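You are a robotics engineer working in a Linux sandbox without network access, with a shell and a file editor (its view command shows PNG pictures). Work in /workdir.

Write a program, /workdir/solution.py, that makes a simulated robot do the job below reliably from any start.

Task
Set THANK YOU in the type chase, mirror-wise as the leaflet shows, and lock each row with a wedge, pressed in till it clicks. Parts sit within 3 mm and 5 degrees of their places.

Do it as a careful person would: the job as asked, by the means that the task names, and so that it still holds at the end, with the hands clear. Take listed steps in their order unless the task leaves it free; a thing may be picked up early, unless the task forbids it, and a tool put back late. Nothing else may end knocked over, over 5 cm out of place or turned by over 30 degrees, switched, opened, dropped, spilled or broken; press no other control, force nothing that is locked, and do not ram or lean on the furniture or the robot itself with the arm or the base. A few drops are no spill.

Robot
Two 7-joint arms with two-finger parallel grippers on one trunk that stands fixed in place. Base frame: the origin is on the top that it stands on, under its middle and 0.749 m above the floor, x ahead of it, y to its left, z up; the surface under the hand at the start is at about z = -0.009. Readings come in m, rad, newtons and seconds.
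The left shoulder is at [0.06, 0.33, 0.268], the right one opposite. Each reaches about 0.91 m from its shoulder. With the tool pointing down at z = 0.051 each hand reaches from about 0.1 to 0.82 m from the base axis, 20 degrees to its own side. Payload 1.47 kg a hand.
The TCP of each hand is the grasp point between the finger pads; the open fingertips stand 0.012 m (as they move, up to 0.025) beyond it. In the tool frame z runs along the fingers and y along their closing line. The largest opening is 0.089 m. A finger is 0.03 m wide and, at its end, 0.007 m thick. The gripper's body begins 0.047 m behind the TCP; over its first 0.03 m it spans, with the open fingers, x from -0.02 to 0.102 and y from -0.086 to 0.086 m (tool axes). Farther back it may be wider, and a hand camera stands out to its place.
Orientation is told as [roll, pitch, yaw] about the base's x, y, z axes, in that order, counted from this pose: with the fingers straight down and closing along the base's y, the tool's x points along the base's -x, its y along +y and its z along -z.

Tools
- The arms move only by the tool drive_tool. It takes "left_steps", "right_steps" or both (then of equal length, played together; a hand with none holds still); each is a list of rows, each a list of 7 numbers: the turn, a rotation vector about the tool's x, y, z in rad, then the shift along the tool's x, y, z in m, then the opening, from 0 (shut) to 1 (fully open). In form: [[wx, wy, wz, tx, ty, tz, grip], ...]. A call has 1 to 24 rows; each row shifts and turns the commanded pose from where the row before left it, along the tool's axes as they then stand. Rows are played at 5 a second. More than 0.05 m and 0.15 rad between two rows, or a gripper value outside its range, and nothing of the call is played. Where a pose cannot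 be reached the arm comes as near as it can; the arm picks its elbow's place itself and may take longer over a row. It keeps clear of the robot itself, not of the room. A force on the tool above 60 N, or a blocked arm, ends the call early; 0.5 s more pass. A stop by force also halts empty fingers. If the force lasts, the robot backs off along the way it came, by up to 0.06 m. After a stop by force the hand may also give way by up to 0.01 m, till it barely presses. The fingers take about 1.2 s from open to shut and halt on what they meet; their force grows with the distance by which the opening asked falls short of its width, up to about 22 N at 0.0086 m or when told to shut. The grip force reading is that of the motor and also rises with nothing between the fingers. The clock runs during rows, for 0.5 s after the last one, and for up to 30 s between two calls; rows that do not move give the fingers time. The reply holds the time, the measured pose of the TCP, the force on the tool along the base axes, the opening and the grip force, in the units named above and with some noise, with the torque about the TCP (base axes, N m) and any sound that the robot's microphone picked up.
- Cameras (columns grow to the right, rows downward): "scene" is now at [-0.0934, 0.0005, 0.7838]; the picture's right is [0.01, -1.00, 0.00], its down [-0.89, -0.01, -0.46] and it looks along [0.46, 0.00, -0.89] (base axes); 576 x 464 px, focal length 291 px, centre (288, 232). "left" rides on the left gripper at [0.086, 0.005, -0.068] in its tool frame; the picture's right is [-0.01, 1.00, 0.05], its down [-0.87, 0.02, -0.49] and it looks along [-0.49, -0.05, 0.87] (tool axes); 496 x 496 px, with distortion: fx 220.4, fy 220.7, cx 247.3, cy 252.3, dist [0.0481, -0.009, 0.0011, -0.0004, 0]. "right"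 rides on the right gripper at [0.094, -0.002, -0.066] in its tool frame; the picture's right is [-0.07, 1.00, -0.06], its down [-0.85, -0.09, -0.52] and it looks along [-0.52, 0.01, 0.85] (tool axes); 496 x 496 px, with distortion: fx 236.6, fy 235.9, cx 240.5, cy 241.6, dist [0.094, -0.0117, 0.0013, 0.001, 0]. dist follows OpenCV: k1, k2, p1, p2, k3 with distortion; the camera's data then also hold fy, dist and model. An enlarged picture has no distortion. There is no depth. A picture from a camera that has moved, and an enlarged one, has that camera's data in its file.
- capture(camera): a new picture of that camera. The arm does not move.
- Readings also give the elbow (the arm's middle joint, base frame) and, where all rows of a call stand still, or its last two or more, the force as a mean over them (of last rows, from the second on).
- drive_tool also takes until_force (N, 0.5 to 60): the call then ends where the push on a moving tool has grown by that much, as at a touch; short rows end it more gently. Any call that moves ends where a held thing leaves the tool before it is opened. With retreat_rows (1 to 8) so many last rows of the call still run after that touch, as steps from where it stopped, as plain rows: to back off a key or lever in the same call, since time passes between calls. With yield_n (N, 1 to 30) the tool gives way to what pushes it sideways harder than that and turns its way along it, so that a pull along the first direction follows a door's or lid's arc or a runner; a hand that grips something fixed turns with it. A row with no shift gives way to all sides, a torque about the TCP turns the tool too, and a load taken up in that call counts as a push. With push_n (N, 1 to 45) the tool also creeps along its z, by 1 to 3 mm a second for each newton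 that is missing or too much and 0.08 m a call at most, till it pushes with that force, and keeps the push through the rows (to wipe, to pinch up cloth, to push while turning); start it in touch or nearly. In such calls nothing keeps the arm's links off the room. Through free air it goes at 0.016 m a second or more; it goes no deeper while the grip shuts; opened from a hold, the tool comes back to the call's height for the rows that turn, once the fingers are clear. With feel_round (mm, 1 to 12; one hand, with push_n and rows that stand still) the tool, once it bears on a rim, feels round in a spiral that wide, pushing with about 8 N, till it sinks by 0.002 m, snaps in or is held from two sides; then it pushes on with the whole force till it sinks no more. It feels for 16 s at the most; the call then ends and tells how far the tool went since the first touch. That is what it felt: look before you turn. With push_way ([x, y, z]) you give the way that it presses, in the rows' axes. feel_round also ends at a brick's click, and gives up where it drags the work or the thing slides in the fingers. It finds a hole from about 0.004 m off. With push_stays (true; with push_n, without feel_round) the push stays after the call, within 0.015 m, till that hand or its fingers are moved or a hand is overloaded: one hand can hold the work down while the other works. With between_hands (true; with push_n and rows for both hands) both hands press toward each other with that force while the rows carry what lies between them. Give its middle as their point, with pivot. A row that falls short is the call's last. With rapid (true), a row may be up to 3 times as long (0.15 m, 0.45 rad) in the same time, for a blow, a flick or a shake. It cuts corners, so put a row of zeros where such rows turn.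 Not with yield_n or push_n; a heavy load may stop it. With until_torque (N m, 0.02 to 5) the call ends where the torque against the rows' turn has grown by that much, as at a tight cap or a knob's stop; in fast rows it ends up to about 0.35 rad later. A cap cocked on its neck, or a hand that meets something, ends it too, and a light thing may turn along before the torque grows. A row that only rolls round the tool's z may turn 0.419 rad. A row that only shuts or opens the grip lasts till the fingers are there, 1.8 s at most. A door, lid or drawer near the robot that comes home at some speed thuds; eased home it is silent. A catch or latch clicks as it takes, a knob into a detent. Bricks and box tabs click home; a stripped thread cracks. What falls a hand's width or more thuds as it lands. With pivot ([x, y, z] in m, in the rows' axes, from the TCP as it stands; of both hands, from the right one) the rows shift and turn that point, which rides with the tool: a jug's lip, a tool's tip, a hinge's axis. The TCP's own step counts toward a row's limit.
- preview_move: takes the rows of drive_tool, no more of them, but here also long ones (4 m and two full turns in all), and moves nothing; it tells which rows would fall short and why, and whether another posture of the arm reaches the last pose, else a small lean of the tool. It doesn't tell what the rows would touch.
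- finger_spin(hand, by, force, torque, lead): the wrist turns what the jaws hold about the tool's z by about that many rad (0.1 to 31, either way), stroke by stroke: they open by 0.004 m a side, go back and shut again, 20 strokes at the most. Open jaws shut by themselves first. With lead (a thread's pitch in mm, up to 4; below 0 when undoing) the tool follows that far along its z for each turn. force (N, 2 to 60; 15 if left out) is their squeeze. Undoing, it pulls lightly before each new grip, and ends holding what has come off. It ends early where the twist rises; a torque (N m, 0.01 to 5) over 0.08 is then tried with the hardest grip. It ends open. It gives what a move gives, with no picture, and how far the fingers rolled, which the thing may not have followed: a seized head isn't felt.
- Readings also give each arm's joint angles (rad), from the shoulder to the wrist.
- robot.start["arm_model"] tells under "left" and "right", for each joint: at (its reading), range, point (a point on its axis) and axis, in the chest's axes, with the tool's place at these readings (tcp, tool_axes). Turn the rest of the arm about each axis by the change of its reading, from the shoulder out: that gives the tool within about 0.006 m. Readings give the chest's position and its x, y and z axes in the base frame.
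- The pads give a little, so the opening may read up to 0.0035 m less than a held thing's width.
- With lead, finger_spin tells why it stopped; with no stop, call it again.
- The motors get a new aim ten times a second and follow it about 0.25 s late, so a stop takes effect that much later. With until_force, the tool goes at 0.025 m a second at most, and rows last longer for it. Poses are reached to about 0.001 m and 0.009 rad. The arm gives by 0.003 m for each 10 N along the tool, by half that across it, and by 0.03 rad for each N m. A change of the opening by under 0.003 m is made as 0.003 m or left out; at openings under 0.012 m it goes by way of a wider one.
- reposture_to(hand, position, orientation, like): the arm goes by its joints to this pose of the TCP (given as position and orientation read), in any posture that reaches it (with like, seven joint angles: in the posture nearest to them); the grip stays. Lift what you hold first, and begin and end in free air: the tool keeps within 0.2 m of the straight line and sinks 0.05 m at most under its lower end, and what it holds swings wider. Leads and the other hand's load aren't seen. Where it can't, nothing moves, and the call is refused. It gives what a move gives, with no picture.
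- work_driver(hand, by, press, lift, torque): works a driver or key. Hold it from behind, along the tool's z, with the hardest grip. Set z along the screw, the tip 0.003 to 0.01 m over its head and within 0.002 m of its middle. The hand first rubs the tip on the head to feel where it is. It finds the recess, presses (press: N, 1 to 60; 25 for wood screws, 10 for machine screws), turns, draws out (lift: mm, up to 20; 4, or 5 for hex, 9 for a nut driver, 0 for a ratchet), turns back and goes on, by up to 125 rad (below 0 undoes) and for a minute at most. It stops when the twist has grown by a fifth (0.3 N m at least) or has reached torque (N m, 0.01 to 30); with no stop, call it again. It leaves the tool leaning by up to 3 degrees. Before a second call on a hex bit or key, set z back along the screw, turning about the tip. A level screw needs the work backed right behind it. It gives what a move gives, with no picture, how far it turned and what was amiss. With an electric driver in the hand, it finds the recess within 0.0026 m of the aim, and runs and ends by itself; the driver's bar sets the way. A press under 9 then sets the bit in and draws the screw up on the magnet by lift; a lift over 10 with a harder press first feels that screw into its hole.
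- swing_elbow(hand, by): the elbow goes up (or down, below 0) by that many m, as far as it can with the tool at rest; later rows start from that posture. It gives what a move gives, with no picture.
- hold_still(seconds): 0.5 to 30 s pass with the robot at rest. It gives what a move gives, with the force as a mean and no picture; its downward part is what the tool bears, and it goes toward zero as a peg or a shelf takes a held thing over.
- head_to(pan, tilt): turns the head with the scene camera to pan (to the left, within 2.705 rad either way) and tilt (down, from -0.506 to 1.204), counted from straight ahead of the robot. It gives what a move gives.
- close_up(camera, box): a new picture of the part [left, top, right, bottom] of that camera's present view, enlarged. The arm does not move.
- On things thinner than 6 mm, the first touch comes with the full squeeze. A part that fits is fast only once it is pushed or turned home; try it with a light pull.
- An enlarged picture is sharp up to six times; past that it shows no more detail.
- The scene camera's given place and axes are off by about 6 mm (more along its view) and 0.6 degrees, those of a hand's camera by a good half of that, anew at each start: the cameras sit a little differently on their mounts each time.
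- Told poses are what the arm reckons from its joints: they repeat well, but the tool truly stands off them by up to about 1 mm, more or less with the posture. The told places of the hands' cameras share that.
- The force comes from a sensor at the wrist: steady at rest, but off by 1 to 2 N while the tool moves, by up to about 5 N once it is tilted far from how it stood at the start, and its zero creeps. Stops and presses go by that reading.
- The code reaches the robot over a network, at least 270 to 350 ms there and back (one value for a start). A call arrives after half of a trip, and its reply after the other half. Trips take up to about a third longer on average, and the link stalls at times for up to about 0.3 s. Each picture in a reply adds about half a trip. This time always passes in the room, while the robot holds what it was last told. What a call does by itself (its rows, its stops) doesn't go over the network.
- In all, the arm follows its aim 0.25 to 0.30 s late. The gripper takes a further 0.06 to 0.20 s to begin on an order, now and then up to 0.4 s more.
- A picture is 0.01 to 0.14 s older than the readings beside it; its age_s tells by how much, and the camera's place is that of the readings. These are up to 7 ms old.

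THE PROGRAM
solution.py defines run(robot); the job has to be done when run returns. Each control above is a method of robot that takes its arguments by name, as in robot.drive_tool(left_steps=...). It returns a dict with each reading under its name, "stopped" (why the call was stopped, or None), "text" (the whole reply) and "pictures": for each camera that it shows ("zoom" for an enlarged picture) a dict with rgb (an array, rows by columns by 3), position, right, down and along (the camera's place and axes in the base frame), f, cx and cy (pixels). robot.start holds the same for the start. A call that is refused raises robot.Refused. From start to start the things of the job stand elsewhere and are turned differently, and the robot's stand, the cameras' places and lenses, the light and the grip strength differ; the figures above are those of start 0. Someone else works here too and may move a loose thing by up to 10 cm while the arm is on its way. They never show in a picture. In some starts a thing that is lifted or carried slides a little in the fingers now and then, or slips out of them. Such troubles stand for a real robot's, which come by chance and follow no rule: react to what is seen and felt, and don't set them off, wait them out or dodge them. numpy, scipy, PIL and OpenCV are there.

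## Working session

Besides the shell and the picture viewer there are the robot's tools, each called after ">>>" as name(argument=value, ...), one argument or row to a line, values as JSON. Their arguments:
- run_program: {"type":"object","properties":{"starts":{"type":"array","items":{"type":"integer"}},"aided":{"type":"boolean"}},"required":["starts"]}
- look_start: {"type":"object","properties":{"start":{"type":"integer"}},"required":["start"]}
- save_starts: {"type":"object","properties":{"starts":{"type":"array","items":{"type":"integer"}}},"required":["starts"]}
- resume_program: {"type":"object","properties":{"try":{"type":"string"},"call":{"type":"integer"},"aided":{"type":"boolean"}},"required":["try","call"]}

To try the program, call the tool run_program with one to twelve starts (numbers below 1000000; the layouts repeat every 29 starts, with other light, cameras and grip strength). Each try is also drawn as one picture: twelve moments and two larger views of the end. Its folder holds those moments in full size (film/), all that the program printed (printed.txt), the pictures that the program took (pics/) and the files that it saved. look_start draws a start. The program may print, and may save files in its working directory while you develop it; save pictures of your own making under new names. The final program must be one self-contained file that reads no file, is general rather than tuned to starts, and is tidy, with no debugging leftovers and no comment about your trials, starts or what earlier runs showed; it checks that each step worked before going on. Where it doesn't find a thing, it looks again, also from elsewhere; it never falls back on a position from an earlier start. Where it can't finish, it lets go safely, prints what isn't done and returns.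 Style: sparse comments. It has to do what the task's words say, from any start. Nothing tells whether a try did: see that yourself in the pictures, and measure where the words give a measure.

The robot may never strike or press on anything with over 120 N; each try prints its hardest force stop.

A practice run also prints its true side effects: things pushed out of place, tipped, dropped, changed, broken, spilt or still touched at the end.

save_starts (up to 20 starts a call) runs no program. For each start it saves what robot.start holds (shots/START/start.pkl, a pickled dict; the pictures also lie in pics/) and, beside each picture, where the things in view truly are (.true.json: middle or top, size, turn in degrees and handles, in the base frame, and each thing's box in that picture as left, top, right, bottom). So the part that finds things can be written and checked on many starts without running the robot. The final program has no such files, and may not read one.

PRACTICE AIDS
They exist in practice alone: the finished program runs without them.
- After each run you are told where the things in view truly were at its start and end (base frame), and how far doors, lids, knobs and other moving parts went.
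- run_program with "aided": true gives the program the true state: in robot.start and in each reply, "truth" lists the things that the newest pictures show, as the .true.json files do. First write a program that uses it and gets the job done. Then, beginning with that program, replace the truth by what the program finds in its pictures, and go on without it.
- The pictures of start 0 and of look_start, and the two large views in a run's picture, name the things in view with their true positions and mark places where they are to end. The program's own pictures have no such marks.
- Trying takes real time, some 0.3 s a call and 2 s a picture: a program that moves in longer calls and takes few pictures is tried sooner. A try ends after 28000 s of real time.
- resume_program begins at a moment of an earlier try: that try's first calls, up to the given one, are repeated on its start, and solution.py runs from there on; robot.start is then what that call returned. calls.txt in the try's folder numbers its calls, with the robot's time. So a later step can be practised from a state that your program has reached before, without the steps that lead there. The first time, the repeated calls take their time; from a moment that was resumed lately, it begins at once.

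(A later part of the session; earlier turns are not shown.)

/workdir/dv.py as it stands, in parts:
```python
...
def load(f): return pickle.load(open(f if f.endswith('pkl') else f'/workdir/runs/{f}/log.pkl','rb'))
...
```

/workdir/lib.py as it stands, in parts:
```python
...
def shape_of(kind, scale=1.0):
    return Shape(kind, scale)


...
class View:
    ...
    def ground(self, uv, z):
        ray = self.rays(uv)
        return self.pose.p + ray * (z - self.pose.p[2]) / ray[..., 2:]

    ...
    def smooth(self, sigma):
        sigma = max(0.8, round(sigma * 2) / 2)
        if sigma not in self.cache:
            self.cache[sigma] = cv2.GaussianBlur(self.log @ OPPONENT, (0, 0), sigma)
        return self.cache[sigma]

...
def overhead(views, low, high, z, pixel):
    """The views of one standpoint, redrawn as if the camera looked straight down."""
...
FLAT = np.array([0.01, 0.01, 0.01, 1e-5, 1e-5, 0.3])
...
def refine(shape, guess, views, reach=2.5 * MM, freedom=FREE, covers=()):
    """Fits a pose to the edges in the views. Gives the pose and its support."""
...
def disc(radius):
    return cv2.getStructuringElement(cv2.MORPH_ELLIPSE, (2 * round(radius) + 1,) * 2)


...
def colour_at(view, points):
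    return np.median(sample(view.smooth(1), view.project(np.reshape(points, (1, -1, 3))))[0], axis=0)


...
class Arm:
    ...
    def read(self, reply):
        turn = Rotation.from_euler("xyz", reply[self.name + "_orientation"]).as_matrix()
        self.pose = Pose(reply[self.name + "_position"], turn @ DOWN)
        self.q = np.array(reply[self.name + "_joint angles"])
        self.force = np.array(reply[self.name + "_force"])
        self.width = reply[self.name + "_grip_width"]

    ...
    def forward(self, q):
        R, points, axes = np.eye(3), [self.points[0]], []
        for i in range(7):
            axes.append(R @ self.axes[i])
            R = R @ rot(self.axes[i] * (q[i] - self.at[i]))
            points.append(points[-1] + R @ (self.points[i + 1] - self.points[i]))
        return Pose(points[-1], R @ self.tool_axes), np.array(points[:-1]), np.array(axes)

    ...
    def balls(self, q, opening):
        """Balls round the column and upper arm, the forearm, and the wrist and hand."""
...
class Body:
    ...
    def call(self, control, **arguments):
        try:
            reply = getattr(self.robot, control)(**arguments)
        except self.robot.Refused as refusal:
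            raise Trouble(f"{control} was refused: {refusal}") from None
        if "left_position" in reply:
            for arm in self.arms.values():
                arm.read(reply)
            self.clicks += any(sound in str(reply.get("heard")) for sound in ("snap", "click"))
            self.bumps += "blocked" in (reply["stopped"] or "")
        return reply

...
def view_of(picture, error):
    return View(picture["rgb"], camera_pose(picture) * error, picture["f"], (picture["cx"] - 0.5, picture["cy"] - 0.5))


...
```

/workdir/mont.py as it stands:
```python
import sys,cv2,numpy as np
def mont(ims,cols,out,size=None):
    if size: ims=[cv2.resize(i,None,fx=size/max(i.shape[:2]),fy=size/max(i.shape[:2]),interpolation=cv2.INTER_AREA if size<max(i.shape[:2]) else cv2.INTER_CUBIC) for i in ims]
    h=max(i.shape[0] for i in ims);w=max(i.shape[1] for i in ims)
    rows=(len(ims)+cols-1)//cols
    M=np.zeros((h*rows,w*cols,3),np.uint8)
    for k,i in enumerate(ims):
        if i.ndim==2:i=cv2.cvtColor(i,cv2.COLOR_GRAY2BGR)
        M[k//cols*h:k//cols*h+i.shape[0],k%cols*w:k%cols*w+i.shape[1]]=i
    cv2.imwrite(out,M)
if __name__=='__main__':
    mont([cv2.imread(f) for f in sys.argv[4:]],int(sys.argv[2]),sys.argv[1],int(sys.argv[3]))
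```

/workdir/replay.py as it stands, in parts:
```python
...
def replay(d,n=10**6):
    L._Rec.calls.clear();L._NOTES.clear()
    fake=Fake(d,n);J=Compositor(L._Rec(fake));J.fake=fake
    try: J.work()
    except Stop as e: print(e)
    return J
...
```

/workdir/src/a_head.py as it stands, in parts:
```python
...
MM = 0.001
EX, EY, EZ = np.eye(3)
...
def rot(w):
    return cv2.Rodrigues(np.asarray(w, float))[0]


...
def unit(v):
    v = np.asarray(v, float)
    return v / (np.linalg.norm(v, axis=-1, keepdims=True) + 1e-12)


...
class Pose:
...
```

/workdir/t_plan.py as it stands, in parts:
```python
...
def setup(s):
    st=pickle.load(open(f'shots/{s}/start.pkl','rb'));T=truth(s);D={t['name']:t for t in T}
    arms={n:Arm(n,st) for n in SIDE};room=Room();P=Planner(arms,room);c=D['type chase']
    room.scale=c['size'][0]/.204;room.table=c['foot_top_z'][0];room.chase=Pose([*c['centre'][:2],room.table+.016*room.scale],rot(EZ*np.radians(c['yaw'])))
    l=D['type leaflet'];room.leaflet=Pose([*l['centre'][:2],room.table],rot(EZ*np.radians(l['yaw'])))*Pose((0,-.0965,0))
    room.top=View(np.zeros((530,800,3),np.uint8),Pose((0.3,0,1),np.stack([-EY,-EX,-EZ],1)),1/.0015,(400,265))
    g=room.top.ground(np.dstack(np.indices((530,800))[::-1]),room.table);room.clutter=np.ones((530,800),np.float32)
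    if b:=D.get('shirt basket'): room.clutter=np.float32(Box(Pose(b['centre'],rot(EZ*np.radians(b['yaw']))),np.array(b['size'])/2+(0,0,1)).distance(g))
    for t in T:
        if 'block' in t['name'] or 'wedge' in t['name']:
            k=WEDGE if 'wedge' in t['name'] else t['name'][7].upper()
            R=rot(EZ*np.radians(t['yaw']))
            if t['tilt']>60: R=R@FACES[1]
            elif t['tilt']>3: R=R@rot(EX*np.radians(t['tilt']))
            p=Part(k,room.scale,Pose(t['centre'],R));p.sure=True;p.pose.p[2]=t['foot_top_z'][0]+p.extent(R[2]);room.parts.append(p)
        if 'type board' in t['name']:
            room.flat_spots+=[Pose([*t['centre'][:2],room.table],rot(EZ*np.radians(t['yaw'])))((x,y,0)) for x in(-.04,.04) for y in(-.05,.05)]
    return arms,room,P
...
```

```bash
cd /workdir && cat src/d_find.py; cat runs/012_start1/notes.txt | cut -c1-300; cat runs/012_start1/printed.txt | head -30 | cut -c1-400; ls runs/012_start1 runs/012_start1/film
```

```text
# ---------------------------------------------------------------- finding things

WORK_LOW, WORK_HIGH = np.array([0.04, -0.54]), np.array([0.64, 0.46])
MAP_LOW, MAP_HIGH = WORK_LOW - 0.1, WORK_HIGH + 0.1
FACES = [rot(w) for w in (0 * EX, EY * np.pi / 2, -EY * np.pi / 2, EX * np.pi / 2, -EX * np.pi / 2, EX * np.pi)]
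ANGLES = np.radians(np.arange(0, 360, 5))
POLAR = np.linspace(0.15, 2.5, 14)[:, None, None] * np.stack([np.cos(ANGLES), np.sin(ANGLES)], -1)


def disc(radius):
    return cv2.getStructuringElement(cv2.MORPH_ELLIPSE, (2 * round(radius) + 1,) * 2)


def peaks_of(image, apart, least):
    v, u = np.nonzero((image >= ndimage.maximum_filter(image, 2 * round(apart) + 1)) & (image > least))
    return np.column_stack([u, v])[np.argsort(-image[v, u])]


def colour_at(view, points):
    return np.median(sample(view.smooth(1), view.project(np.reshape(points, (1, -1, 3))))[0], axis=0)


def covered(view, points, grow=0):
    hull = cv2.convexHull(np.round(view.project(points)).astype(np.int32))
    mask = cv2.fillConvexPoly(np.zeros(view.valid.shape, np.uint8), hull, 1)
    return cv2.dilate(mask, disc(grow)) > 0


def chase_box(pose, scale):
    half = np.array(CHASE) / 2 * scale * MM
    return Box(pose.moved(-half[2] * EZ), half)


def find_chase(top, white, z, scales):
    """Gives the chase's pose at height z, its scale and its support."""
    colour = top.smooth(1.5) - white
    grey = (np.linalg.norm(colour[..., 1:], axis=-1) < 0.16) & (colour[..., 0] < -0.3) & top.valid
    pixel = top.pixel(EZ * z)
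    best = (None, 1.0, 0.0)
    near, far = (cv2.GaussianBlur(np.float32(grey), (0, 0), r / pixel) for r in (0.05, 0.11))
    inside = ndimage.distance_transform_edt(np.pad(top.valid, 1))[1:-1, 1:-1] * pixel > 0.08
    for uv in peaks_of((near - 0.7 * far) * inside, 0.03 / pixel, 0.08)[:8]:
        for scale in scales:
            shape = shape_of("chase", scale)
            poses = [Pose(top.ground(uv, z), rot(EZ * a)) for a in np.radians(np.arange(0, 360, 3))]
            pose, _ = best_fit(shape, sweep(shape, top, poses, 0.04, 0.005, keep=2), [top], reach=8 * MM, freedom=FLAT)
            if pose is None:
                continue
            pose, support = refine(shape, pose, [top], 3 * MM, FLAT)
            support *= top.shows(top.project(pose(shape.points))).mean()
            if support > best[2]:
                ratio = (top.pose.p[2] - z) / (top.pose.p[2] - pose.p[2])
                best = (Pose(top.ground(top.project(pose.p), z), pose.R), scale * ratio, support)
        if best[2] > 0.7:
            break
    return best


def bare_top(top, white, chase):
    """The part of the picture that shows the wooden work top and the flat things on it."""
    colour = top.smooth(1.5) - white
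    on_chase = covered(top, chase.corners(), 3)
    wood = np.uint8((colour[..., 1] + colour[..., 2] > 0.17) & top.valid | on_chase)
    labels, _ = ndimage.label(cv2.morphologyEx(wood, cv2.MORPH_OPEN, disc(3)))
    others, _ = ndimage.label(labels != np.bincount(labels[on_chase]).argmax())
    small = np.bincount(others.ravel()) * top.pixel(chase.pose.p) ** 2 < 0.004
    return cv2.morphologyEx(np.uint8((others == 0) | small[others]), cv2.MORPH_CLOSE, disc(8)) > 0


def find_leaflet(top, bare, z):
    outline = View(np.uint8(np.dstack([bare * 150 + 50] * 3)), top.pose, top.f, top.centre)
    shape = shape_of("leaflet")
    poses = [Pose((x, y, z), rot(EZ * a)) for x in (0.38, 0.5, 0.62) for y in np.arange(-0.3, 0.31, 0.12)
             for a in np.radians(np.arange(-130, -49, 2))]
    pose, support = best_fit(shape, sweep(shape, outline, poses, 0.06, 0.008), [outline], reach=15 * MM,
                             freedom=SLIDING)
    return pose if support > 0.35 else None


def whitened(points):
    middle = points.mean(0)
    spread, axes = np.linalg.eigh(np.cov(points.T))
    return middle, axes * np.sqrt(np.maximum(spread, 1e-12)) @ axes.T


@functools.cache
def glyph_signature(letter):
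    middle, root = whitened((np.argwhere(glyph_mask(letter))[:, ::-1] - 100) / 4)
    pattern = ndimage.gaussian_filter(on_glyph(letter, middle + POLAR @ root) * 1.0, 0.7, mode=("nearest", "wrap"))
    return middle, root, np.stack([np.roll(pattern, i, 1) for i in range(len(ANGLES))])


def read_glyph(top, blob, z, scale):
    """Matches a dark blob to the letters under any slant. Gives (letter, pose) guesses."""
    flip = np.array([1, -1])
    centre, root = whitened(np.argwhere(blob)[:, ::-1] * flip)
    pattern = sample(np.float32(blob), (centre + POLAR @ root) * flip)
    pattern = ndimage.gaussian_filter(pattern, 0.7, mode=("nearest", "wrap"))
    misfit = {k: ((glyph_signature(k)[2] - pattern) ** 2).mean((1, 2)) for k in GLYPHS}
    point = top.ground(centre * flip, z)
    ray = unit(point - top.pose.p)
    for letter in sorted(GLYPHS, key=lambda k: misfit[k].min())[:2]:
        cost = misfit[letter]
        middle, own, _ = glyph_signature(letter)
        dips = np.nonzero((cost <= np.roll(cost, 1)) & (cost < np.roll(cost, -1))
                          & (cost < min(0.085, min(m.min() for m in misfit.values()) + 0.025)))[0]
        if letter == "O" and len(dips):
            dips = np.arange(0, 36, 3)
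        for angle in ANGLES[dips[dips < 36] if letter in EITHER_WAY else dips]:
            across, up = root @ rot(EZ * angle)[:2, :2] @ np.linalg.inv(own)
            level = np.outer(EX, up) - np.outer(EY, across)
            u, s, vt = np.linalg.svd(level - np.outer(ray, ray @ level), full_matrices=False)
            slant = np.outer(ray, vt[1]) * np.sqrt(1 - (s[1] / s[0]) ** 2)
            for axes in (level, u * s / s[0] @ vt + slant, u * s / s[0] @ vt - slant):
                a, _, b = np.linalg.svd(axes, full_matrices=False)
                R = np.column_stack([a @ b, np.cross(*(a @ b).T)])
                if R[2, 2] > -0.3:
                    yield letter, Pose(point - R @ np.r_[middle, BODY / 2] * scale * MM, R)


def find_letters(top, allowed, z, scale, views=None):
    """Blocks whose raised letter shows at about height z, as (support, letter, pose)."""
    pixel = top.pixel(EZ * z)
    warmth = cv2.GaussianBlur(top.log @ np.float32([2.5, 0, -1.5]), (0, 0), 0.5 * MM / pixel)
    ink = cv2.morphologyEx(warmth, cv2.MORPH_BLACKHAT, disc(8 * MM / pixel))
    deepest = cv2.dilate(cv2.erode(ink, disc(1.5 * MM / pixel)), disc(7 * MM / pixel))
    found, taken = [], ~allowed
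    for share in (0.55, 0.72):
        mask = np.uint8(ink > np.maximum(0.35, share * deepest))
        labels, _ = ndimage.label(cv2.morphologyEx(mask, cv2.MORPH_OPEN, disc(1.2 * MM / pixel)))
        areas = np.bincount(labels.ravel()) * (pixel / scale / MM) ** 2
        for label in np.nonzero((areas > 90) & (areas < 850))[0]:
            blob = labels == label
            if taken[blob].mean() > 0.5:
                continue
            guesses = [(k, g) for k, pose in read_glyph(top, blob, z, scale)
                       for g in sweep(shape_of(k, scale), top, [pose], 1.5 * MM, 1.5 * MM)]
            freedom = FREE * (1, 1, 1 if views else 0.05, 1, 1, 1)
            fits = [(*refine(shape_of(k, scale), g, views or [top], 3 * MM, freedom), k) for k, g in guesses]
            if fits:
                pose, _, letter = max(fits, key=lambda f: f[1])
                pose, support = refine(shape_of(letter, scale), pose, views or [top], 2 * MM, freedom)
                if support > 0.55:
                    found.append((support, letter, pose))
                    taken = taken | blob
    return found


def lumps(top, allowed, z):
    """Places with edges in several directions, as a small thing has."""
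    pixel = top.pixel(EZ * z)
    field = top.edges(1.0) * (allowed & (cv2.erode(np.uint8(top.valid), disc(3)) > 0))[..., None]
    size = np.linalg.norm(field, axis=-1)
    spread = cv2.GaussianBlur(np.dstack([size, field]) * size[..., None], (0, 0), 11 * MM / pixel)
    mixed = spread[..., 0] - np.linalg.norm(spread[..., 1:], axis=-1)
    return [top.ground(uv, z) for uv in peaks_of(mixed * allowed, 8 * MM / pixel, 25 * pixel)]


def resting_fit(shape, top, point, faces, views, covers=(), span=14 * MM, freedom=FREE):
    """The best fit of a shape that lies on one of the faces near a point."""
    guesses = []
    for face in faces:
        poses = [Pose(point, rot(EZ * a) @ face) for a in ANGLES[::2]]
        guesses += sweep(shape, top, poses, span, 2 * MM, covers, keep=4)
    pose, _ = best_fit(shape, guesses, views, reach=3.5 * MM, freedom=freedom, covers=covers)
    return (None, 0.0) if pose is None else refine(shape, pose, views, 2 * MM, freedom, covers)


def is_brass(view, pose, white):
    spots = np.array(list(itertools.product((-3, 0, 3), (-10, -5, 0, 5, 10), (-5, 0, 5)))) * MM
    _, red, yellow = colour_at(view, pose(spots)) - white
    return yellow > 0.4 and yellow - red > 0.26
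[1] reposture_to 3.30 the right forearm leant on something, up to 93 N | hardest press of base, trunk or arm so far: 85 N | stops so far: 1 | stopped (right hand): the arm was blocked (forearm on something outside); the commanded pose is now the measur
[1] TROUBLE the right arm did not arrive: stopped (right hand): the arm was blocked (forearm on something outside); the commanded pose is now the measured one
[2] reposture_to 6.30 the right forearm leant on something, up to 37 N | hardest press of base, trunk or arm so far: 85 N | stops so far: 2 | stopped (right hand): the arm was blocked; the commanded pose is now the measured one
[2] TROUBLE the right arm did not arrive: stopped (right hand): the arm was blocked; the commanded pose is now the measured one
[3] reposture_to 9.10 hardest press of base, trunk or arm so far: 85 N | stops so far: 2
[4] reposture_to 13.40 hardest press of base, trunk or arm so far: 85 N | stops so far: 2
Giving up: the right arm did not arrive: stopped (right hand): the arm was blocked; the commanded pose is now the measured one.
Not done: the T of THANK, the H of THANK, the A of THANK, the N of THANK, the K of THANK, the wedge of THANK, the Y of YOU, the O of YOU, the U of YOU, the wedge of YOU.
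calls 4 cpu 1 troubles ['[1] TROUBLE the right arm did not arrive: stopped (right hand): the ar', '[2] TROUBLE the right arm did not arrive: stopped (right hand): the ar']
runs/012_start1:
calls.pkl
calls.txt
film
film.png
notes.txt
pics
printed.txt
solution.py

runs/012_start1/film:
00_0s.png
01_0s.png
02_6s.png
03_6s.png
04_6s.png
05_6s.png
06_13s.png
07_13s.png
08_13s.png
09_13s.png
10_14s.png
11_14s.png
```

View /workdir/runs/012_start1/film.png

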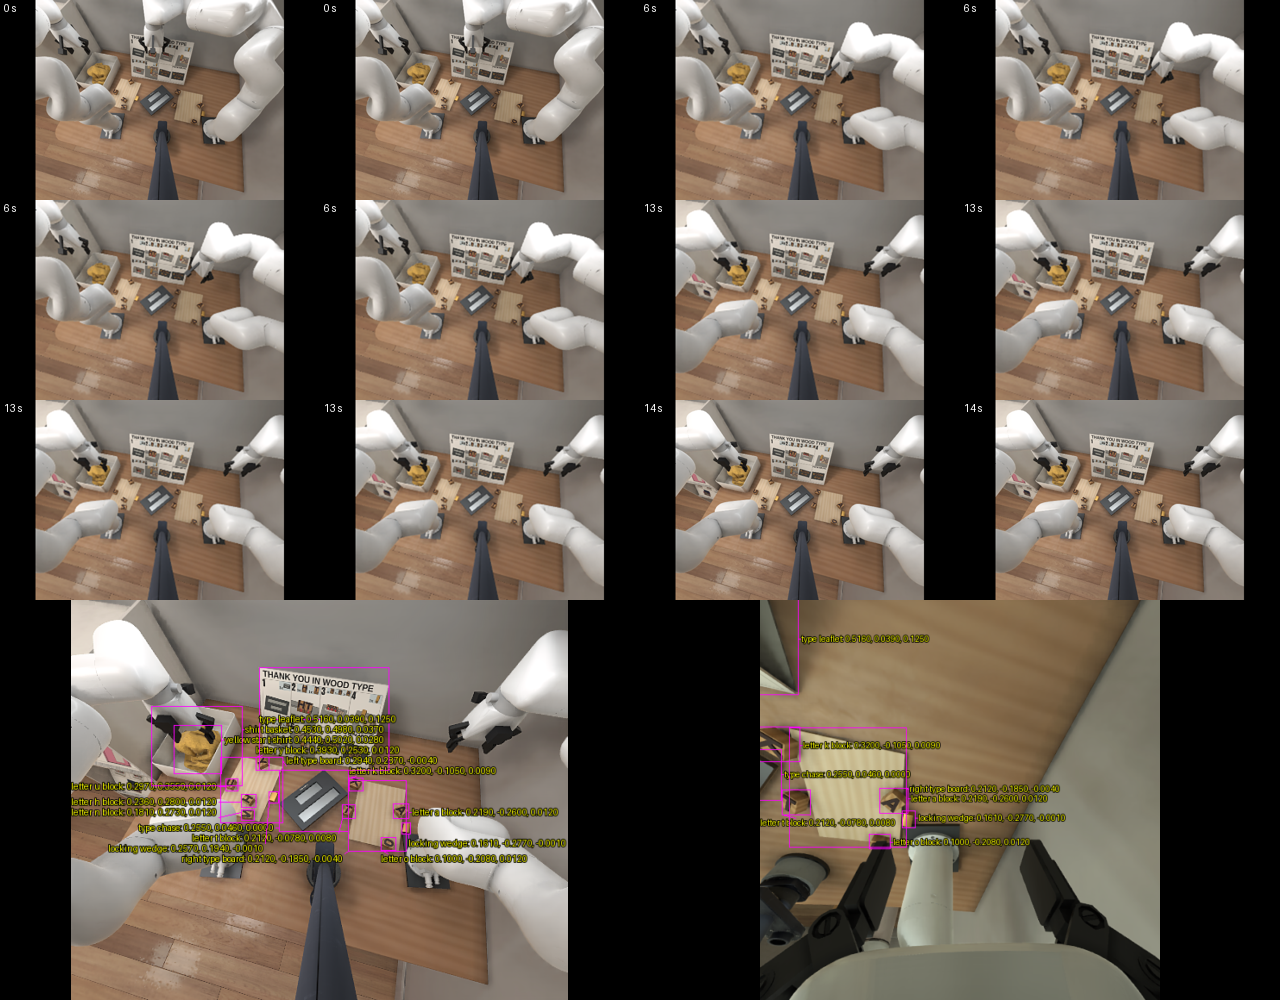

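```bash
cd /workdir && cat > t1.py <<'E'
from replay import *
J=replay('012_start1',0)
st,calls=J.fake.start,J.fake.calls
print(st['right_joint angles'],st['right_elbow'],st['right_position'],st['left_joint angles'],st['left_position'])
for n,k,r in calls:
    print(n,{a:np.round(b,3) if not isinstance(b,str) else b for a,b in k.items()}); h=k['hand']; print('  ->',r[h+'_position'],r[h+'_joint angles'],r[h+'_elbow'])
    arm=J.arms[h]; print('  ',arm.forward(np.array(r[h+'_joint angles']))[1][[3,5]])
print(calls[0][2]['text'][-900:])
E
python3 t1.py
```

```text
end
[0.696, 0.29, 0.098, 1.583, -0.03, 1.271, -2.344] [0.159, -0.24, 0.534] [0.4587, 0.0633, 0.2595] [-0.834, -0.326, 0.358, 2.197, 0.119, 1.253, 2.611] [0.4135, 0.4894, 0.2808]
reposture_to {'hand': 'right', 'position': array([ 0.27, -0.12,  0.2 ]), 'orientation': array([ 0., -0., -0.]), 'like': array([ 0.79, -0.6 ,  0.  ,  2.65,  0.  ,  1.09, -2.34])}
  -> [0.2738, -0.11, 0.2079] [0.71, -0.55, 0.087, 2.602, 0.04, 1.089, -2.386] [-0.0251, -0.397, 0.5449]
   [[-0.03 -0.4   0.54]
 [ 0.22 -0.16  0.45]]
reposture_to {'hand': 'right', 'position': array([ 0.32, -0.38,  0.25]), 'orientation': array([0.  , 0.  , 3.14]), 'like': array([-0.19, -0.75,  0.  ,  2.6 ,  0.  ,  1.29, -0.19])}
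  -> [0.3192, -0.1899, 0.2215] [0.325, -0.616, 0.152, 2.602, 0.093, 1.155, -1.772] [-0.0631, -0.3629, 0.537]
   [[-0.06 -0.36  0.54]
 [ 0.25 -0.22  0.47]]
reposture_to {'hand': 'right', 'position': array([ 0.32, -0.38,  0.25]), 'orientation': array([0.  , 0.  , 3.14]), 'like': array([-0.19, -0.75,  0.  ,  2.6 ,  0.  ,  1.29, -0.19])}
  -> [0.32, -0.3806, 0.25] [-0.182, -0.752, -0.009, 2.606, -0.005, 1.288, -0.185] [-0.0992, -0.301, 0.518]
   [[-0.1  -0.3   0.52]
 [ 0.24 -0.37  0.5 ]]
reposture_to {'hand': 'left', 'position': array([0.32, 0.38, 0.25]), 'orientation': array([0.  , 0.  , 3.14]), 'like': array([-0.19, -0.75,  0.  ,  2.6 ,  0.  ,  1.29, -0.19])}
  -> [0.3197, 0.3802, 0.2501] [-0.171, -0.754, -0.019, 2.608, -0.009, 1.288, -0.18] [-0.1, 0.3029, 0.517]
   [[-0.1   0.3   0.52]
 [ 0.24  0.37  0.5 ]]
[0.0, 0.0, 0.0]
left_force: [-0.2, 0.5, 0.2]
left_moment: [-0.07, -0.04, 0.02]
left_grip_width: 0.0888
left_grip_force: 0.1
left_joint angles: [-0.834, -0.326, 0.358, 2.197, 0.119, 1.253, 2.611]
left_elbow: [0.042, 0.282, 0.5611]
right_position: [0.2738, -0.11, 0.2079]
right_orientation: [-0.009, -0.005, 0.011]
right_force: [0.0, -0.4, -0.3]
right_moment: [0.06, -0.02, 0.01]
right_grip_width: 0.0888
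right_grip_force: 0.1
right_joint angles: [0.71, -0.55, 0.087, 2.602, 0.04, 1.089, -2.386]
right_elbow: [-0.0251, -0.397, 0.5449]
the right forearm leant on something, up to 93 N
chest position: [-0.0002, 0.0001, 0.2678]
chest axes: [[1.0, 0.0, 0.0], [0.0, 1.0, 0.0], [0.0, 0.0, 1.0]]
head pan, tilt: [0.049, 1.147]
hardest press of base, trunk or arm so far: 85 N
stops so far: 1
stopped (right hand): the arm was blocked (forearm on something outside); the commanded pose is now the measured one
```

```bash
cd /workdir && cat > solution.py <<'E'
import pickle
def run(robot):
    out=[]
    for pan,tilt in ((0,0.3),(-0.8,0.3),(-1.6,0.4),(0.8,0.3),(1.6,0.4)):
        r=robot.head_to(pan=pan,tilt=tilt)
        p=r["pictures"].get("scene") or robot.capture(camera="scene")["pictures"]["scene"]
        out.append(p)
    pickle.dump((robot.start,out),open("around.pkl","wb"))
E
```

```text
(no output)
```

>>> run_program(
  starts=[1,20],
  aided=true,
)

```text
start 1: the program ran to its end; ended at 13 s after 10 calls; force stops 0; side effects: none; picture: runs/013_start1/film.png
truly, at the start (base frame, m): type chase middle [0.255, 0.046, 0.0], turned 133.0 degrees; letter t block middle [0.212, -0.078, 0.008], turned -121.0 degrees; letter h block middle [0.236, 0.28, 0.012], turned -29.0 degrees; letter a block middle [0.219, -0.26, 0.012], turned -141.0 degrees; letter n block middle [0.181, 0.273, 0.012], turned -1.0 degrees; letter k block middle [0.32, -0.105, 0.009], turned -30.0 degrees; letter y block middle [0.393, 0.253, 0.012], turned -146.0 degrees; letter o block middle [0.1, -0.208, 0.012], turned 158.0 degrees; letter u block middle [0.297, 0.355, 0.012], turned -103.0 degrees; locking wedge middle [0.257, 0.194, -0.001], turned -104.0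 degrees; locking wedge middle [0.161, -0.277, -0.001], turned 75.0 degrees; type leaflet middle [0.516, 0.039, 0.125], turned -99.0 degrees; yellow star t-shirt middle [0.444, 0.502, 0.028], its own corners (two of the hem, then the upper outer ends) [[0.434, 0.424, -0.002], [0.439, 0.496, -0.002], [0.55, 0.532, -0.003], [0.358, 0.463, -0.003]], the middle of its top edge [0.482, 0.58, 0.001], 20% lying open; shirt basket middle [0.453, 0.498, 0.037], turned -11.0 degrees; left type board middle [0.294, 0.287, -0.004], turned -104.0 degrees; right type board middle [0.212, -0.185, -0.004], turned -101.0 degrees
truly, at the end (base frame, m): type chase middle [0.255, 0.046, 0.0], turned 133.0 degrees; letter h block middle [0.236, 0.28, 0.012], turned -29.0 degrees; letter n block middle [0.181, 0.273, 0.012], turned -1.0 degrees; letter k block middle [0.32, -0.105, 0.009], turned -30.0 degrees; letter y block middle [0.393, 0.253, 0.012], turned -146.0 degrees; letter u block middle [0.297, 0.355, 0.012], turned -103.0 degrees; locking wedge middle [0.257, 0.194, -0.001], turned -104.0 degrees; type leaflet middle [0.516, 0.039, 0.125], turned -99.0 degrees; yellow star t-shirt middle [0.444, 0.502, 0.028], its own corners (two of the hem, then the upper outer ends) [[0.434, 0.424, -0.002], [0.439, 0.496, -0.002], [0.55, 0.532, -0.003], [0.358, 0.463, -0.003]], the middle of its top edge [0.482, 0.58, 0.001], 20% lying open; shirt basket middle [0.453, 0.498, 0.037], turned -11.0 degrees; left type board middle [0.294, 0.287, -0.004], turned -104.0 degrees; mailer leaflet middle [0.462, 0.87, 0.145], turned -101.0 degrees; right type board middle [0.212, -0.185, -0.004], turned -101.0 degrees

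start 20: the program ran to its end; ended at 13 s after 10 calls; force stops 0; side effects: none; picture: runs/013_start20/film.png
truly, at the start (base frame, m): type chase middle [0.268, -0.083, 0.001], turned -24.0 degrees; letter t block middle [0.307, -0.264, 0.013], turned -129.0 degrees; letter h block middle [0.208, 0.107, 0.013], turned 119.0 degrees; letter n block middle [0.261, -0.237, 0.013], turned -158.0 degrees; letter k block middle [0.374, 0.147, 0.013], turned -46.0 degrees; letter y block middle [0.347, 0.063, 0.013], turned -176.0 degrees; letter o block middle [0.292, 0.168, 0.013], turned 95.0 degrees; letter u block middle [0.347, -0.401, 0.013], turned -61.0 degrees; locking wedge middle [0.252, 0.082, 0.008], turned 166.0 degrees; locking wedge middle [0.158, -0.233, 0.0], turned -162.0 degrees; type leaflet middle [0.522, -0.168, 0.126], turned -96.0 degrees; right type board middle [0.251, -0.333, -0.003], turned -78.0 degrees; left type board middle [0.292, 0.141, -0.003], turned -95.0 degrees
truly, at the end (base frame, m): type chase middle [0.268, -0.083, 0.001], turned -24.0 degrees; letter t block middle [0.307, -0.264, 0.013], turned -129.0 degrees; letter n block middle [0.261, -0.237, 0.013], turned -158.0 degrees; letter k block middle [0.374, 0.147, 0.013], turned -46.0 degrees; letter y block middle [0.347, 0.063, 0.013], turned -176.0 degrees; letter o block middle [0.292, 0.168, 0.013], turned 95.0 degrees; letter u block middle [0.347, -0.401, 0.013], turned -61.0 degrees; locking wedge middle [0.252, 0.082, 0.008], turned 166.0 degrees; type leaflet middle [0.522, -0.168, 0.126], turned -96.0 degrees; right type board middle [0.251, -0.333, -0.003], turned -78.0 degrees; left type board middle [0.292, 0.141, -0.003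], turned -95.0 degrees
```

```bash
cd /workdir && cat mont.py; cat > t1.py <<'E'
import pickle,cv2,numpy as np
st,out=pickle.load(open('runs/013_start1/around.pkl','rb'))
ims=[p['rgb'][...,::-1] for p in out]
cv2.imwrite('v1.png',np.vstack([np.hstack([ims[3],ims[0],ims[1]]),np.hstack([ims[4],st['pictures']['scene']['rgb'][...,::-1],ims[2]])]))
E
python3 t1.py
```

```text
import sys,cv2,numpy as np
def mont(ims,cols,out,size=None):
    if size: ims=[cv2.resize(i,None,fx=size/max(i.shape[:2]),fy=size/max(i.shape[:2]),interpolation=cv2.INTER_AREA if size<max(i.shape[:2]) else cv2.INTER_CUBIC) for i in ims]
    h=max(i.shape[0] for i in ims);w=max(i.shape[1] for i in ims)
    rows=(len(ims)+cols-1)//cols
    M=np.zeros((h*rows,w*cols,3),np.uint8)
    for k,i in enumerate(ims):
        if i.ndim==2:i=cv2.cvtColor(i,cv2.COLOR_GRAY2BGR)
        M[k//cols*h:k//cols*h+i.shape[0],k%cols*w:k%cols*w+i.shape[1]]=i
    cv2.imwrite(out,M)
if __name__=='__main__':
    mont([cv2.imread(f) for f in sys.argv[4:]],int(sys.argv[2]),sys.argv[1],int(sys.argv[3]))
```

View /workdir/v1.png

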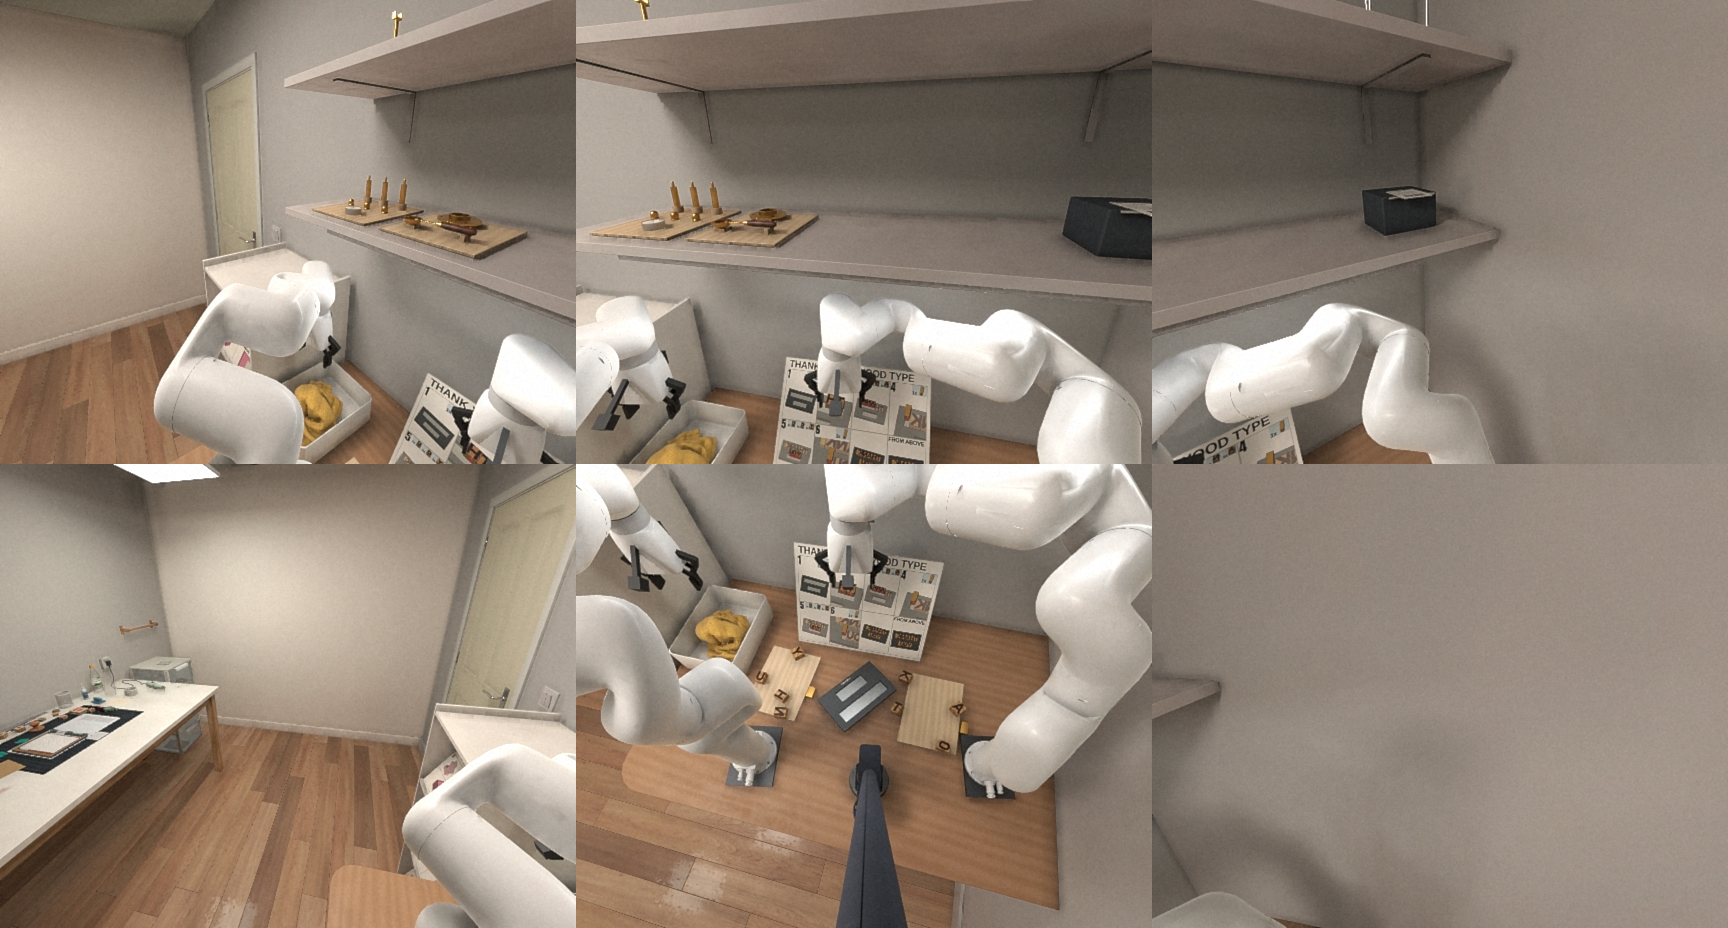

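```bash
cd /workdir && cat dv.py | head -30; cat > t1.py <<'E'
from replay import *
import dv
ims=[]
for s in range(21):
    st=pickle.load(open(f'shots/{s}/start.pkl','rb'))
    v=view_of(st['pictures']['scene'],Pose())
    white=colour_at(v,[(0.06,0.33*side,z) for side in (1,-1) for z in np.linspace(0.15,0.3,12)])
    top=overhead([v],np.array([-0.3,-0.9]),np.array([0.9,0.9]),-0.005,0.004)
    c=top.smooth(1)-white
    wood=cv2.morphologyEx(np.uint8((c[...,1]+c[...,2]>0.25)&top.valid),cv2.MORPH_OPEN,disc(2))
    hull=cv2.convexHull(cv2.findNonZero(wood))
    im=top.rgb[...,::-1].copy(); im[wood>0]=im[wood>0]//2+np.uint8([0,70,0])
    cv2.polylines(im,[hull],True,(0,0,255),1)
    cv2.putText(im,str(s),(5,20),0,0.7,(255,0,0),2)
    ims.append(im)
    if s==1: print(top.ground(hull[:,0],-0.005)[:,:2].round(3).tolist())
mont(ims,4,'v1.png')
E
python3 t1.py
```

```text
import pickle,glob,sys,time
from lib import *
from mont import mont
np.set_printoptions(precision=2,suppress=True,linewidth=170)
def load(f): return pickle.load(open(f if f.endswith('pkl') else f'/workdir/runs/{f}/log.pkl','rb'))
def V(l):
    c=l['pic'];return View(c['rgb'],camera_pose(c),c['f'],(c['cx']-.5,c['cy']-.5))
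def draw(view,items,k=1,img=None):
    im=cv2.resize(view.rgb[...,::-1],None,fx=k,fy=k,interpolation=cv2.INTER_CUBIC) if img is None else img
    for it in items:
        sh,pose=it[:2]
        _,uv,_,_=view.trace(sh,pose,it[3] if len(it)>3 else ())
        for u in uv: cv2.circle(im,tuple(np.round(((u+.5)*k-.5)*8).astype(int)),5,(0,255,0),-1,cv2.LINE_AA,3)
        if len(it)>2 and it[2]: cv2.putText(im,it[2],tuple(np.clip(view.project(pose.p)*k+[-20,-25],12,np.array(im.shape[1::-1])-40).astype(int)),0,.5,(255,255,0),1,cv2.LINE_AA)
    return im
def tilt(p): return np.degrees(np.arccos(np.clip(p.R[2,2],-1,1)))
import json
def truth(s):
    T={}
    for f in glob.glob(f'/workdir/shots/{s}/pics/*.true.json'):
        for t in json.load(open(f))['things']: T[t['name'],tuple(t['centre'])]=t
    return list(T.values())
[[0.496, -0.616], [0.412, -0.6], [-0.02, -0.516], [-0.204, -0.48], [-0.26, -0.468], [-0.268, -0.464], [-0.272, -0.456], [-0.296, -0.212], [-0.296, 0.68], [0.08, 0.868], [0.148, 0.9], [0.224, 0.9], [0.728, 0.568], [0.732, 0.564], [0.736, 0.556], [0.736, 0.54], [0.728, -0.004], [0.704, -0.16], [0.52, -0.608], [0.516, -0.616]]
```

View /workdir/v1.png

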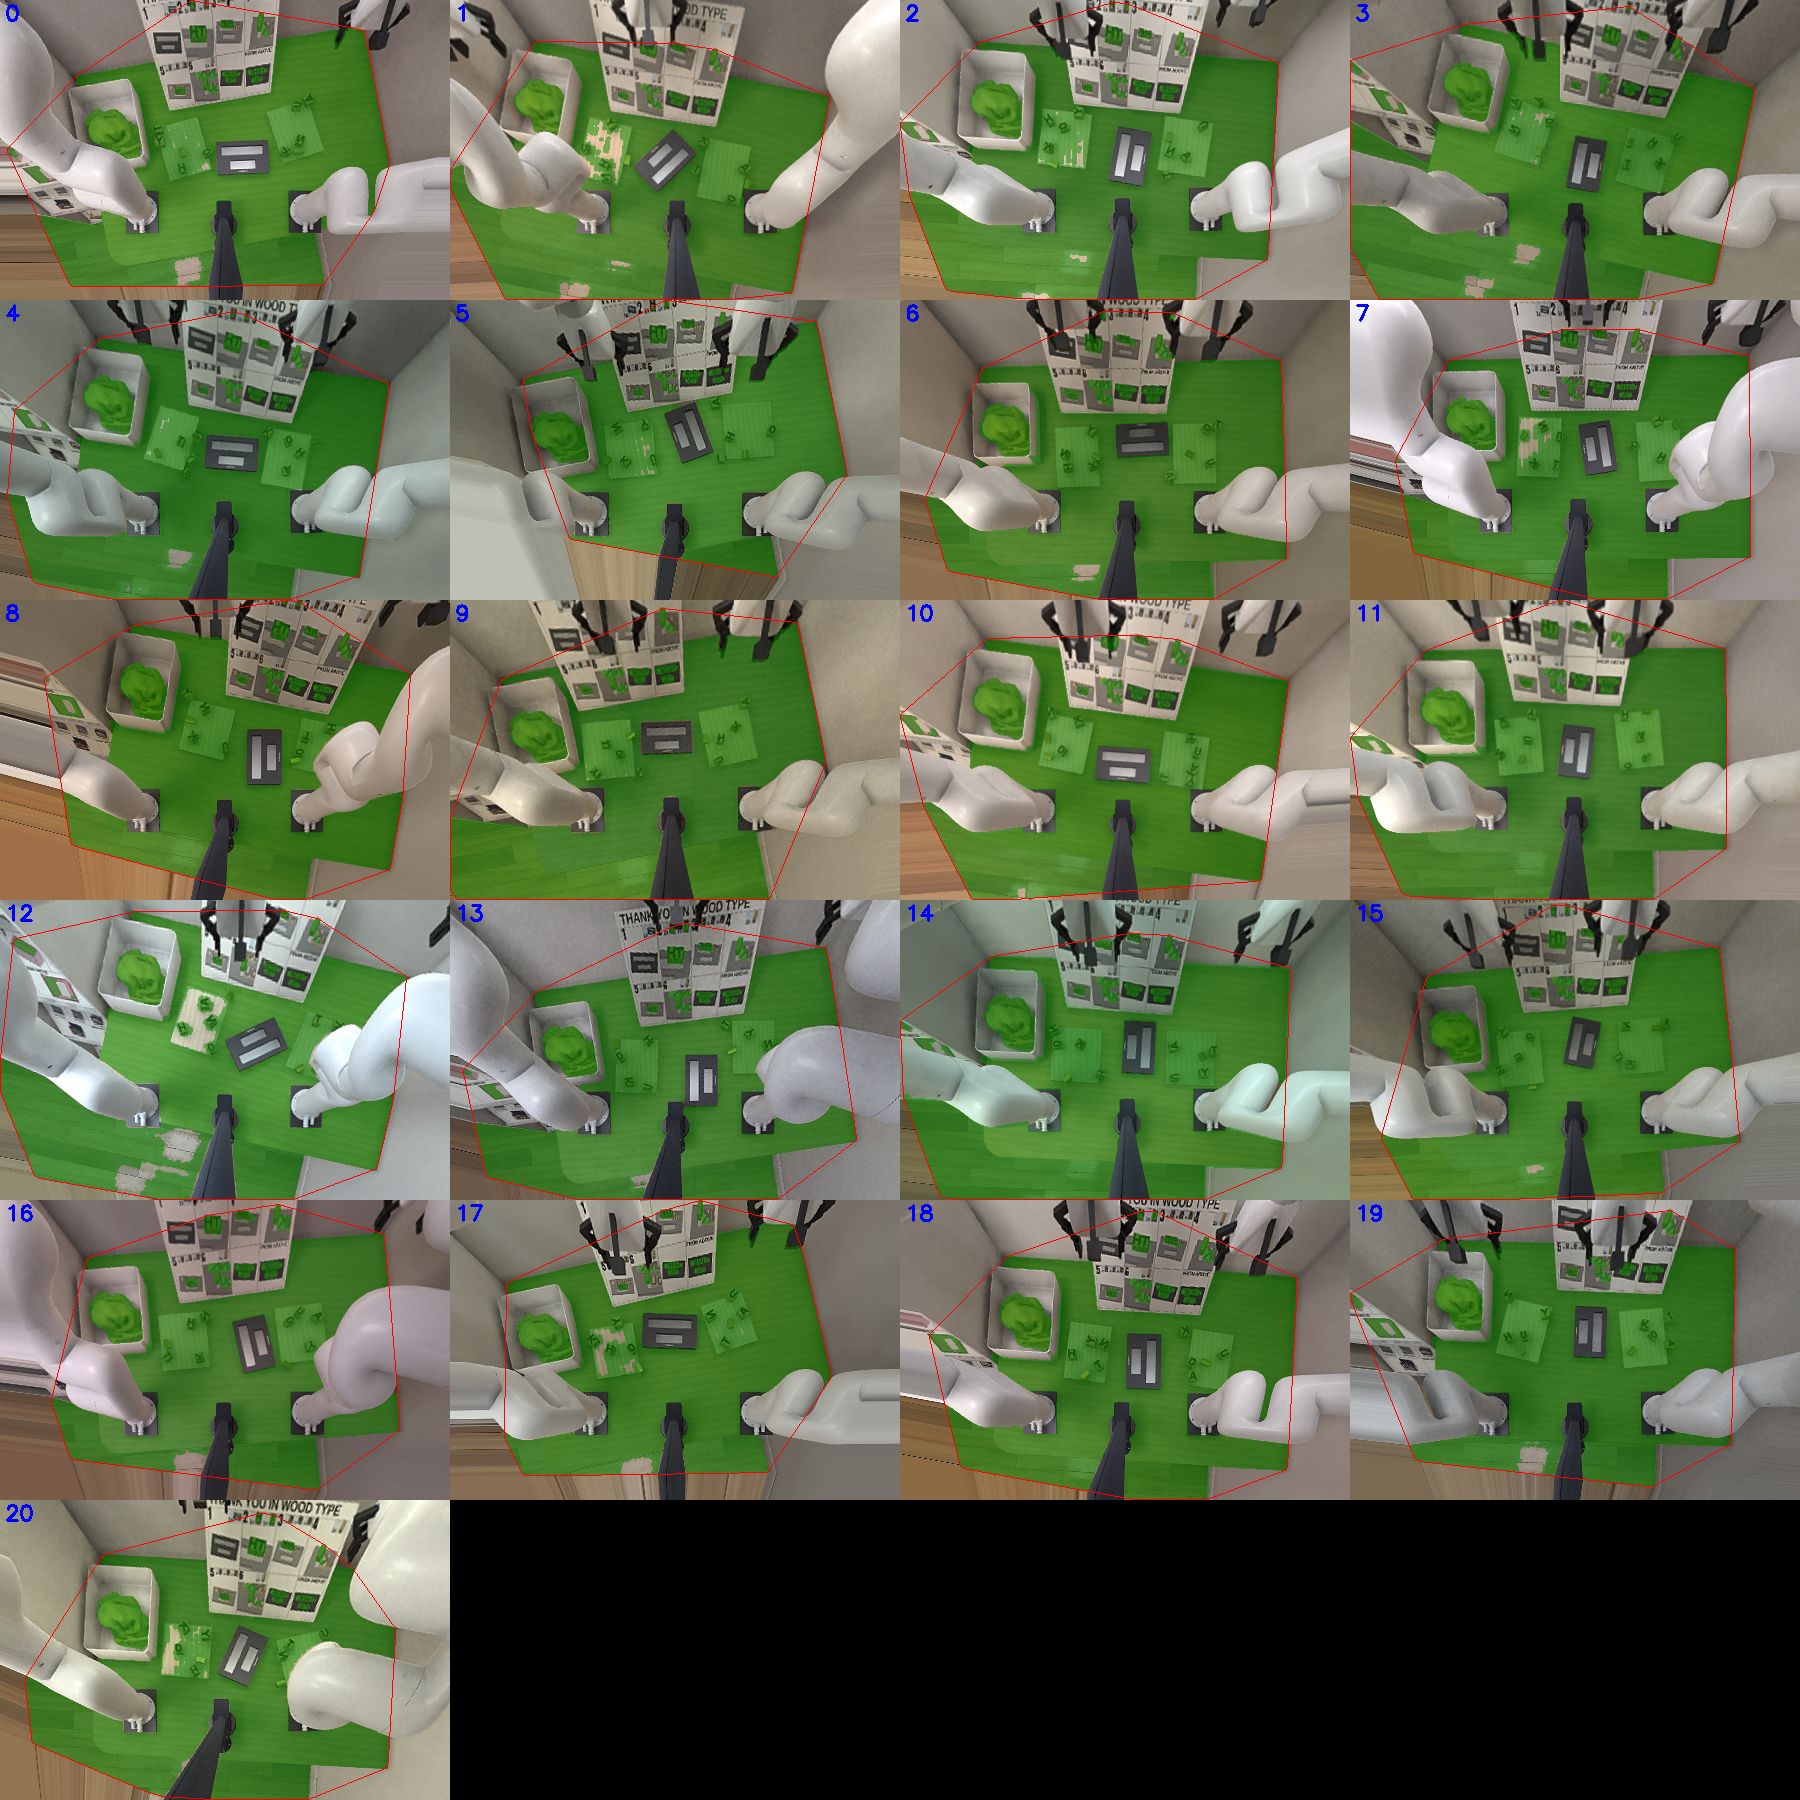

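```bash
cd /workdir && cat > t1.py <<'E'
from replay import *
J=replay('012_start1',0)
st,calls=J.fake.start,J.fake.calls
v=view_of(st['pictures']['scene'],Pose())
T=[t for t in st['truth'] if t['name']=='type chase'][0]; print(T)
sc=max(T['size'])/0.204
true=Pose(np.array(T['centre'])+EZ*0.008*sc,rot(EZ*np.radians(133)))
p=true
for r in (15,8,4): p,s=refine(shape_of('chase',sc),p,[v],r*MM,FLAT); print(p.p-true.p,np.degrees(p.yaw),s)
arm=J.arms['right']
n=unit([-(0.616-0.468),-(0.496+0.26),0]); w=np.array([-0.02,-0.516,0])
for q in [st['right_joint angles'],calls[0][1]['like']]+[c[2]['right_joint angles'] for c in calls[:3]]:
    u,f,h=arm.balls(np.array(q),0.089)
    print(np.round(q,2),((w-u[:,:3])@n-u[:,3])[7:]*1e3,((w-f[:,:3])@n-f[:,3])*1e3)
E
python3 t1.py; python3 mont.py v1.png 2 800 runs/012_start1/film/02_6s.png runs/012_start1/film/06_13s.png
```

```text
end
{'name': 'type chase', 'centre': [0.255, 0.046, 0.0], 'size': [0.214, 0.134, 0.017], 'yaw': 133.0, 'tilt': 0, 'foot_top_z': [-0.008, 0.009]}
[-0.   -0.01  0.01] 133.66305772239411 0.8697145788393791
[-0.   -0.01  0.01] 133.65137663459024 0.869328131589469
[-0.   -0.01  0.01] 133.65156490649562 0.8692428698394555
[ 0.7   0.29  0.1   1.58 -0.03  1.27 -2.34] [133.94 250.14 196.5  203.21 209.92 216.63 223.34] [452.94 412.97 373.   333.03 216.34 524.04]
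[ 0.79 -0.6   0.    2.65  0.    1.09 -2.34] [133.94  41.04 189.78 158.97 128.15  97.33  66.51] [242.56 205.54 168.52 131.5    7.46 306.35]
[ 0.71 -0.55  0.09  2.6   0.04  1.09 -2.39] [133.94  60.51 195.57 166.96 138.35 109.73  81.12] [259.78 223.66 187.54 151.42  26.41 320.  ]
[ 0.32 -0.62  0.15  2.6   0.09  1.16 -1.77] [133.94  87.01 216.78 187.84 158.89 129.94 100.99] [233.19 207.28 181.36 155.44  36.18 254.03]
[-0.18 -0.75 -0.01  2.61 -0.    1.29 -0.18] [133.94 140.72 227.93 206.27 184.61 162.94 141.28] [148.63 148.33 148.03 147.73  75.73  97.36]
```

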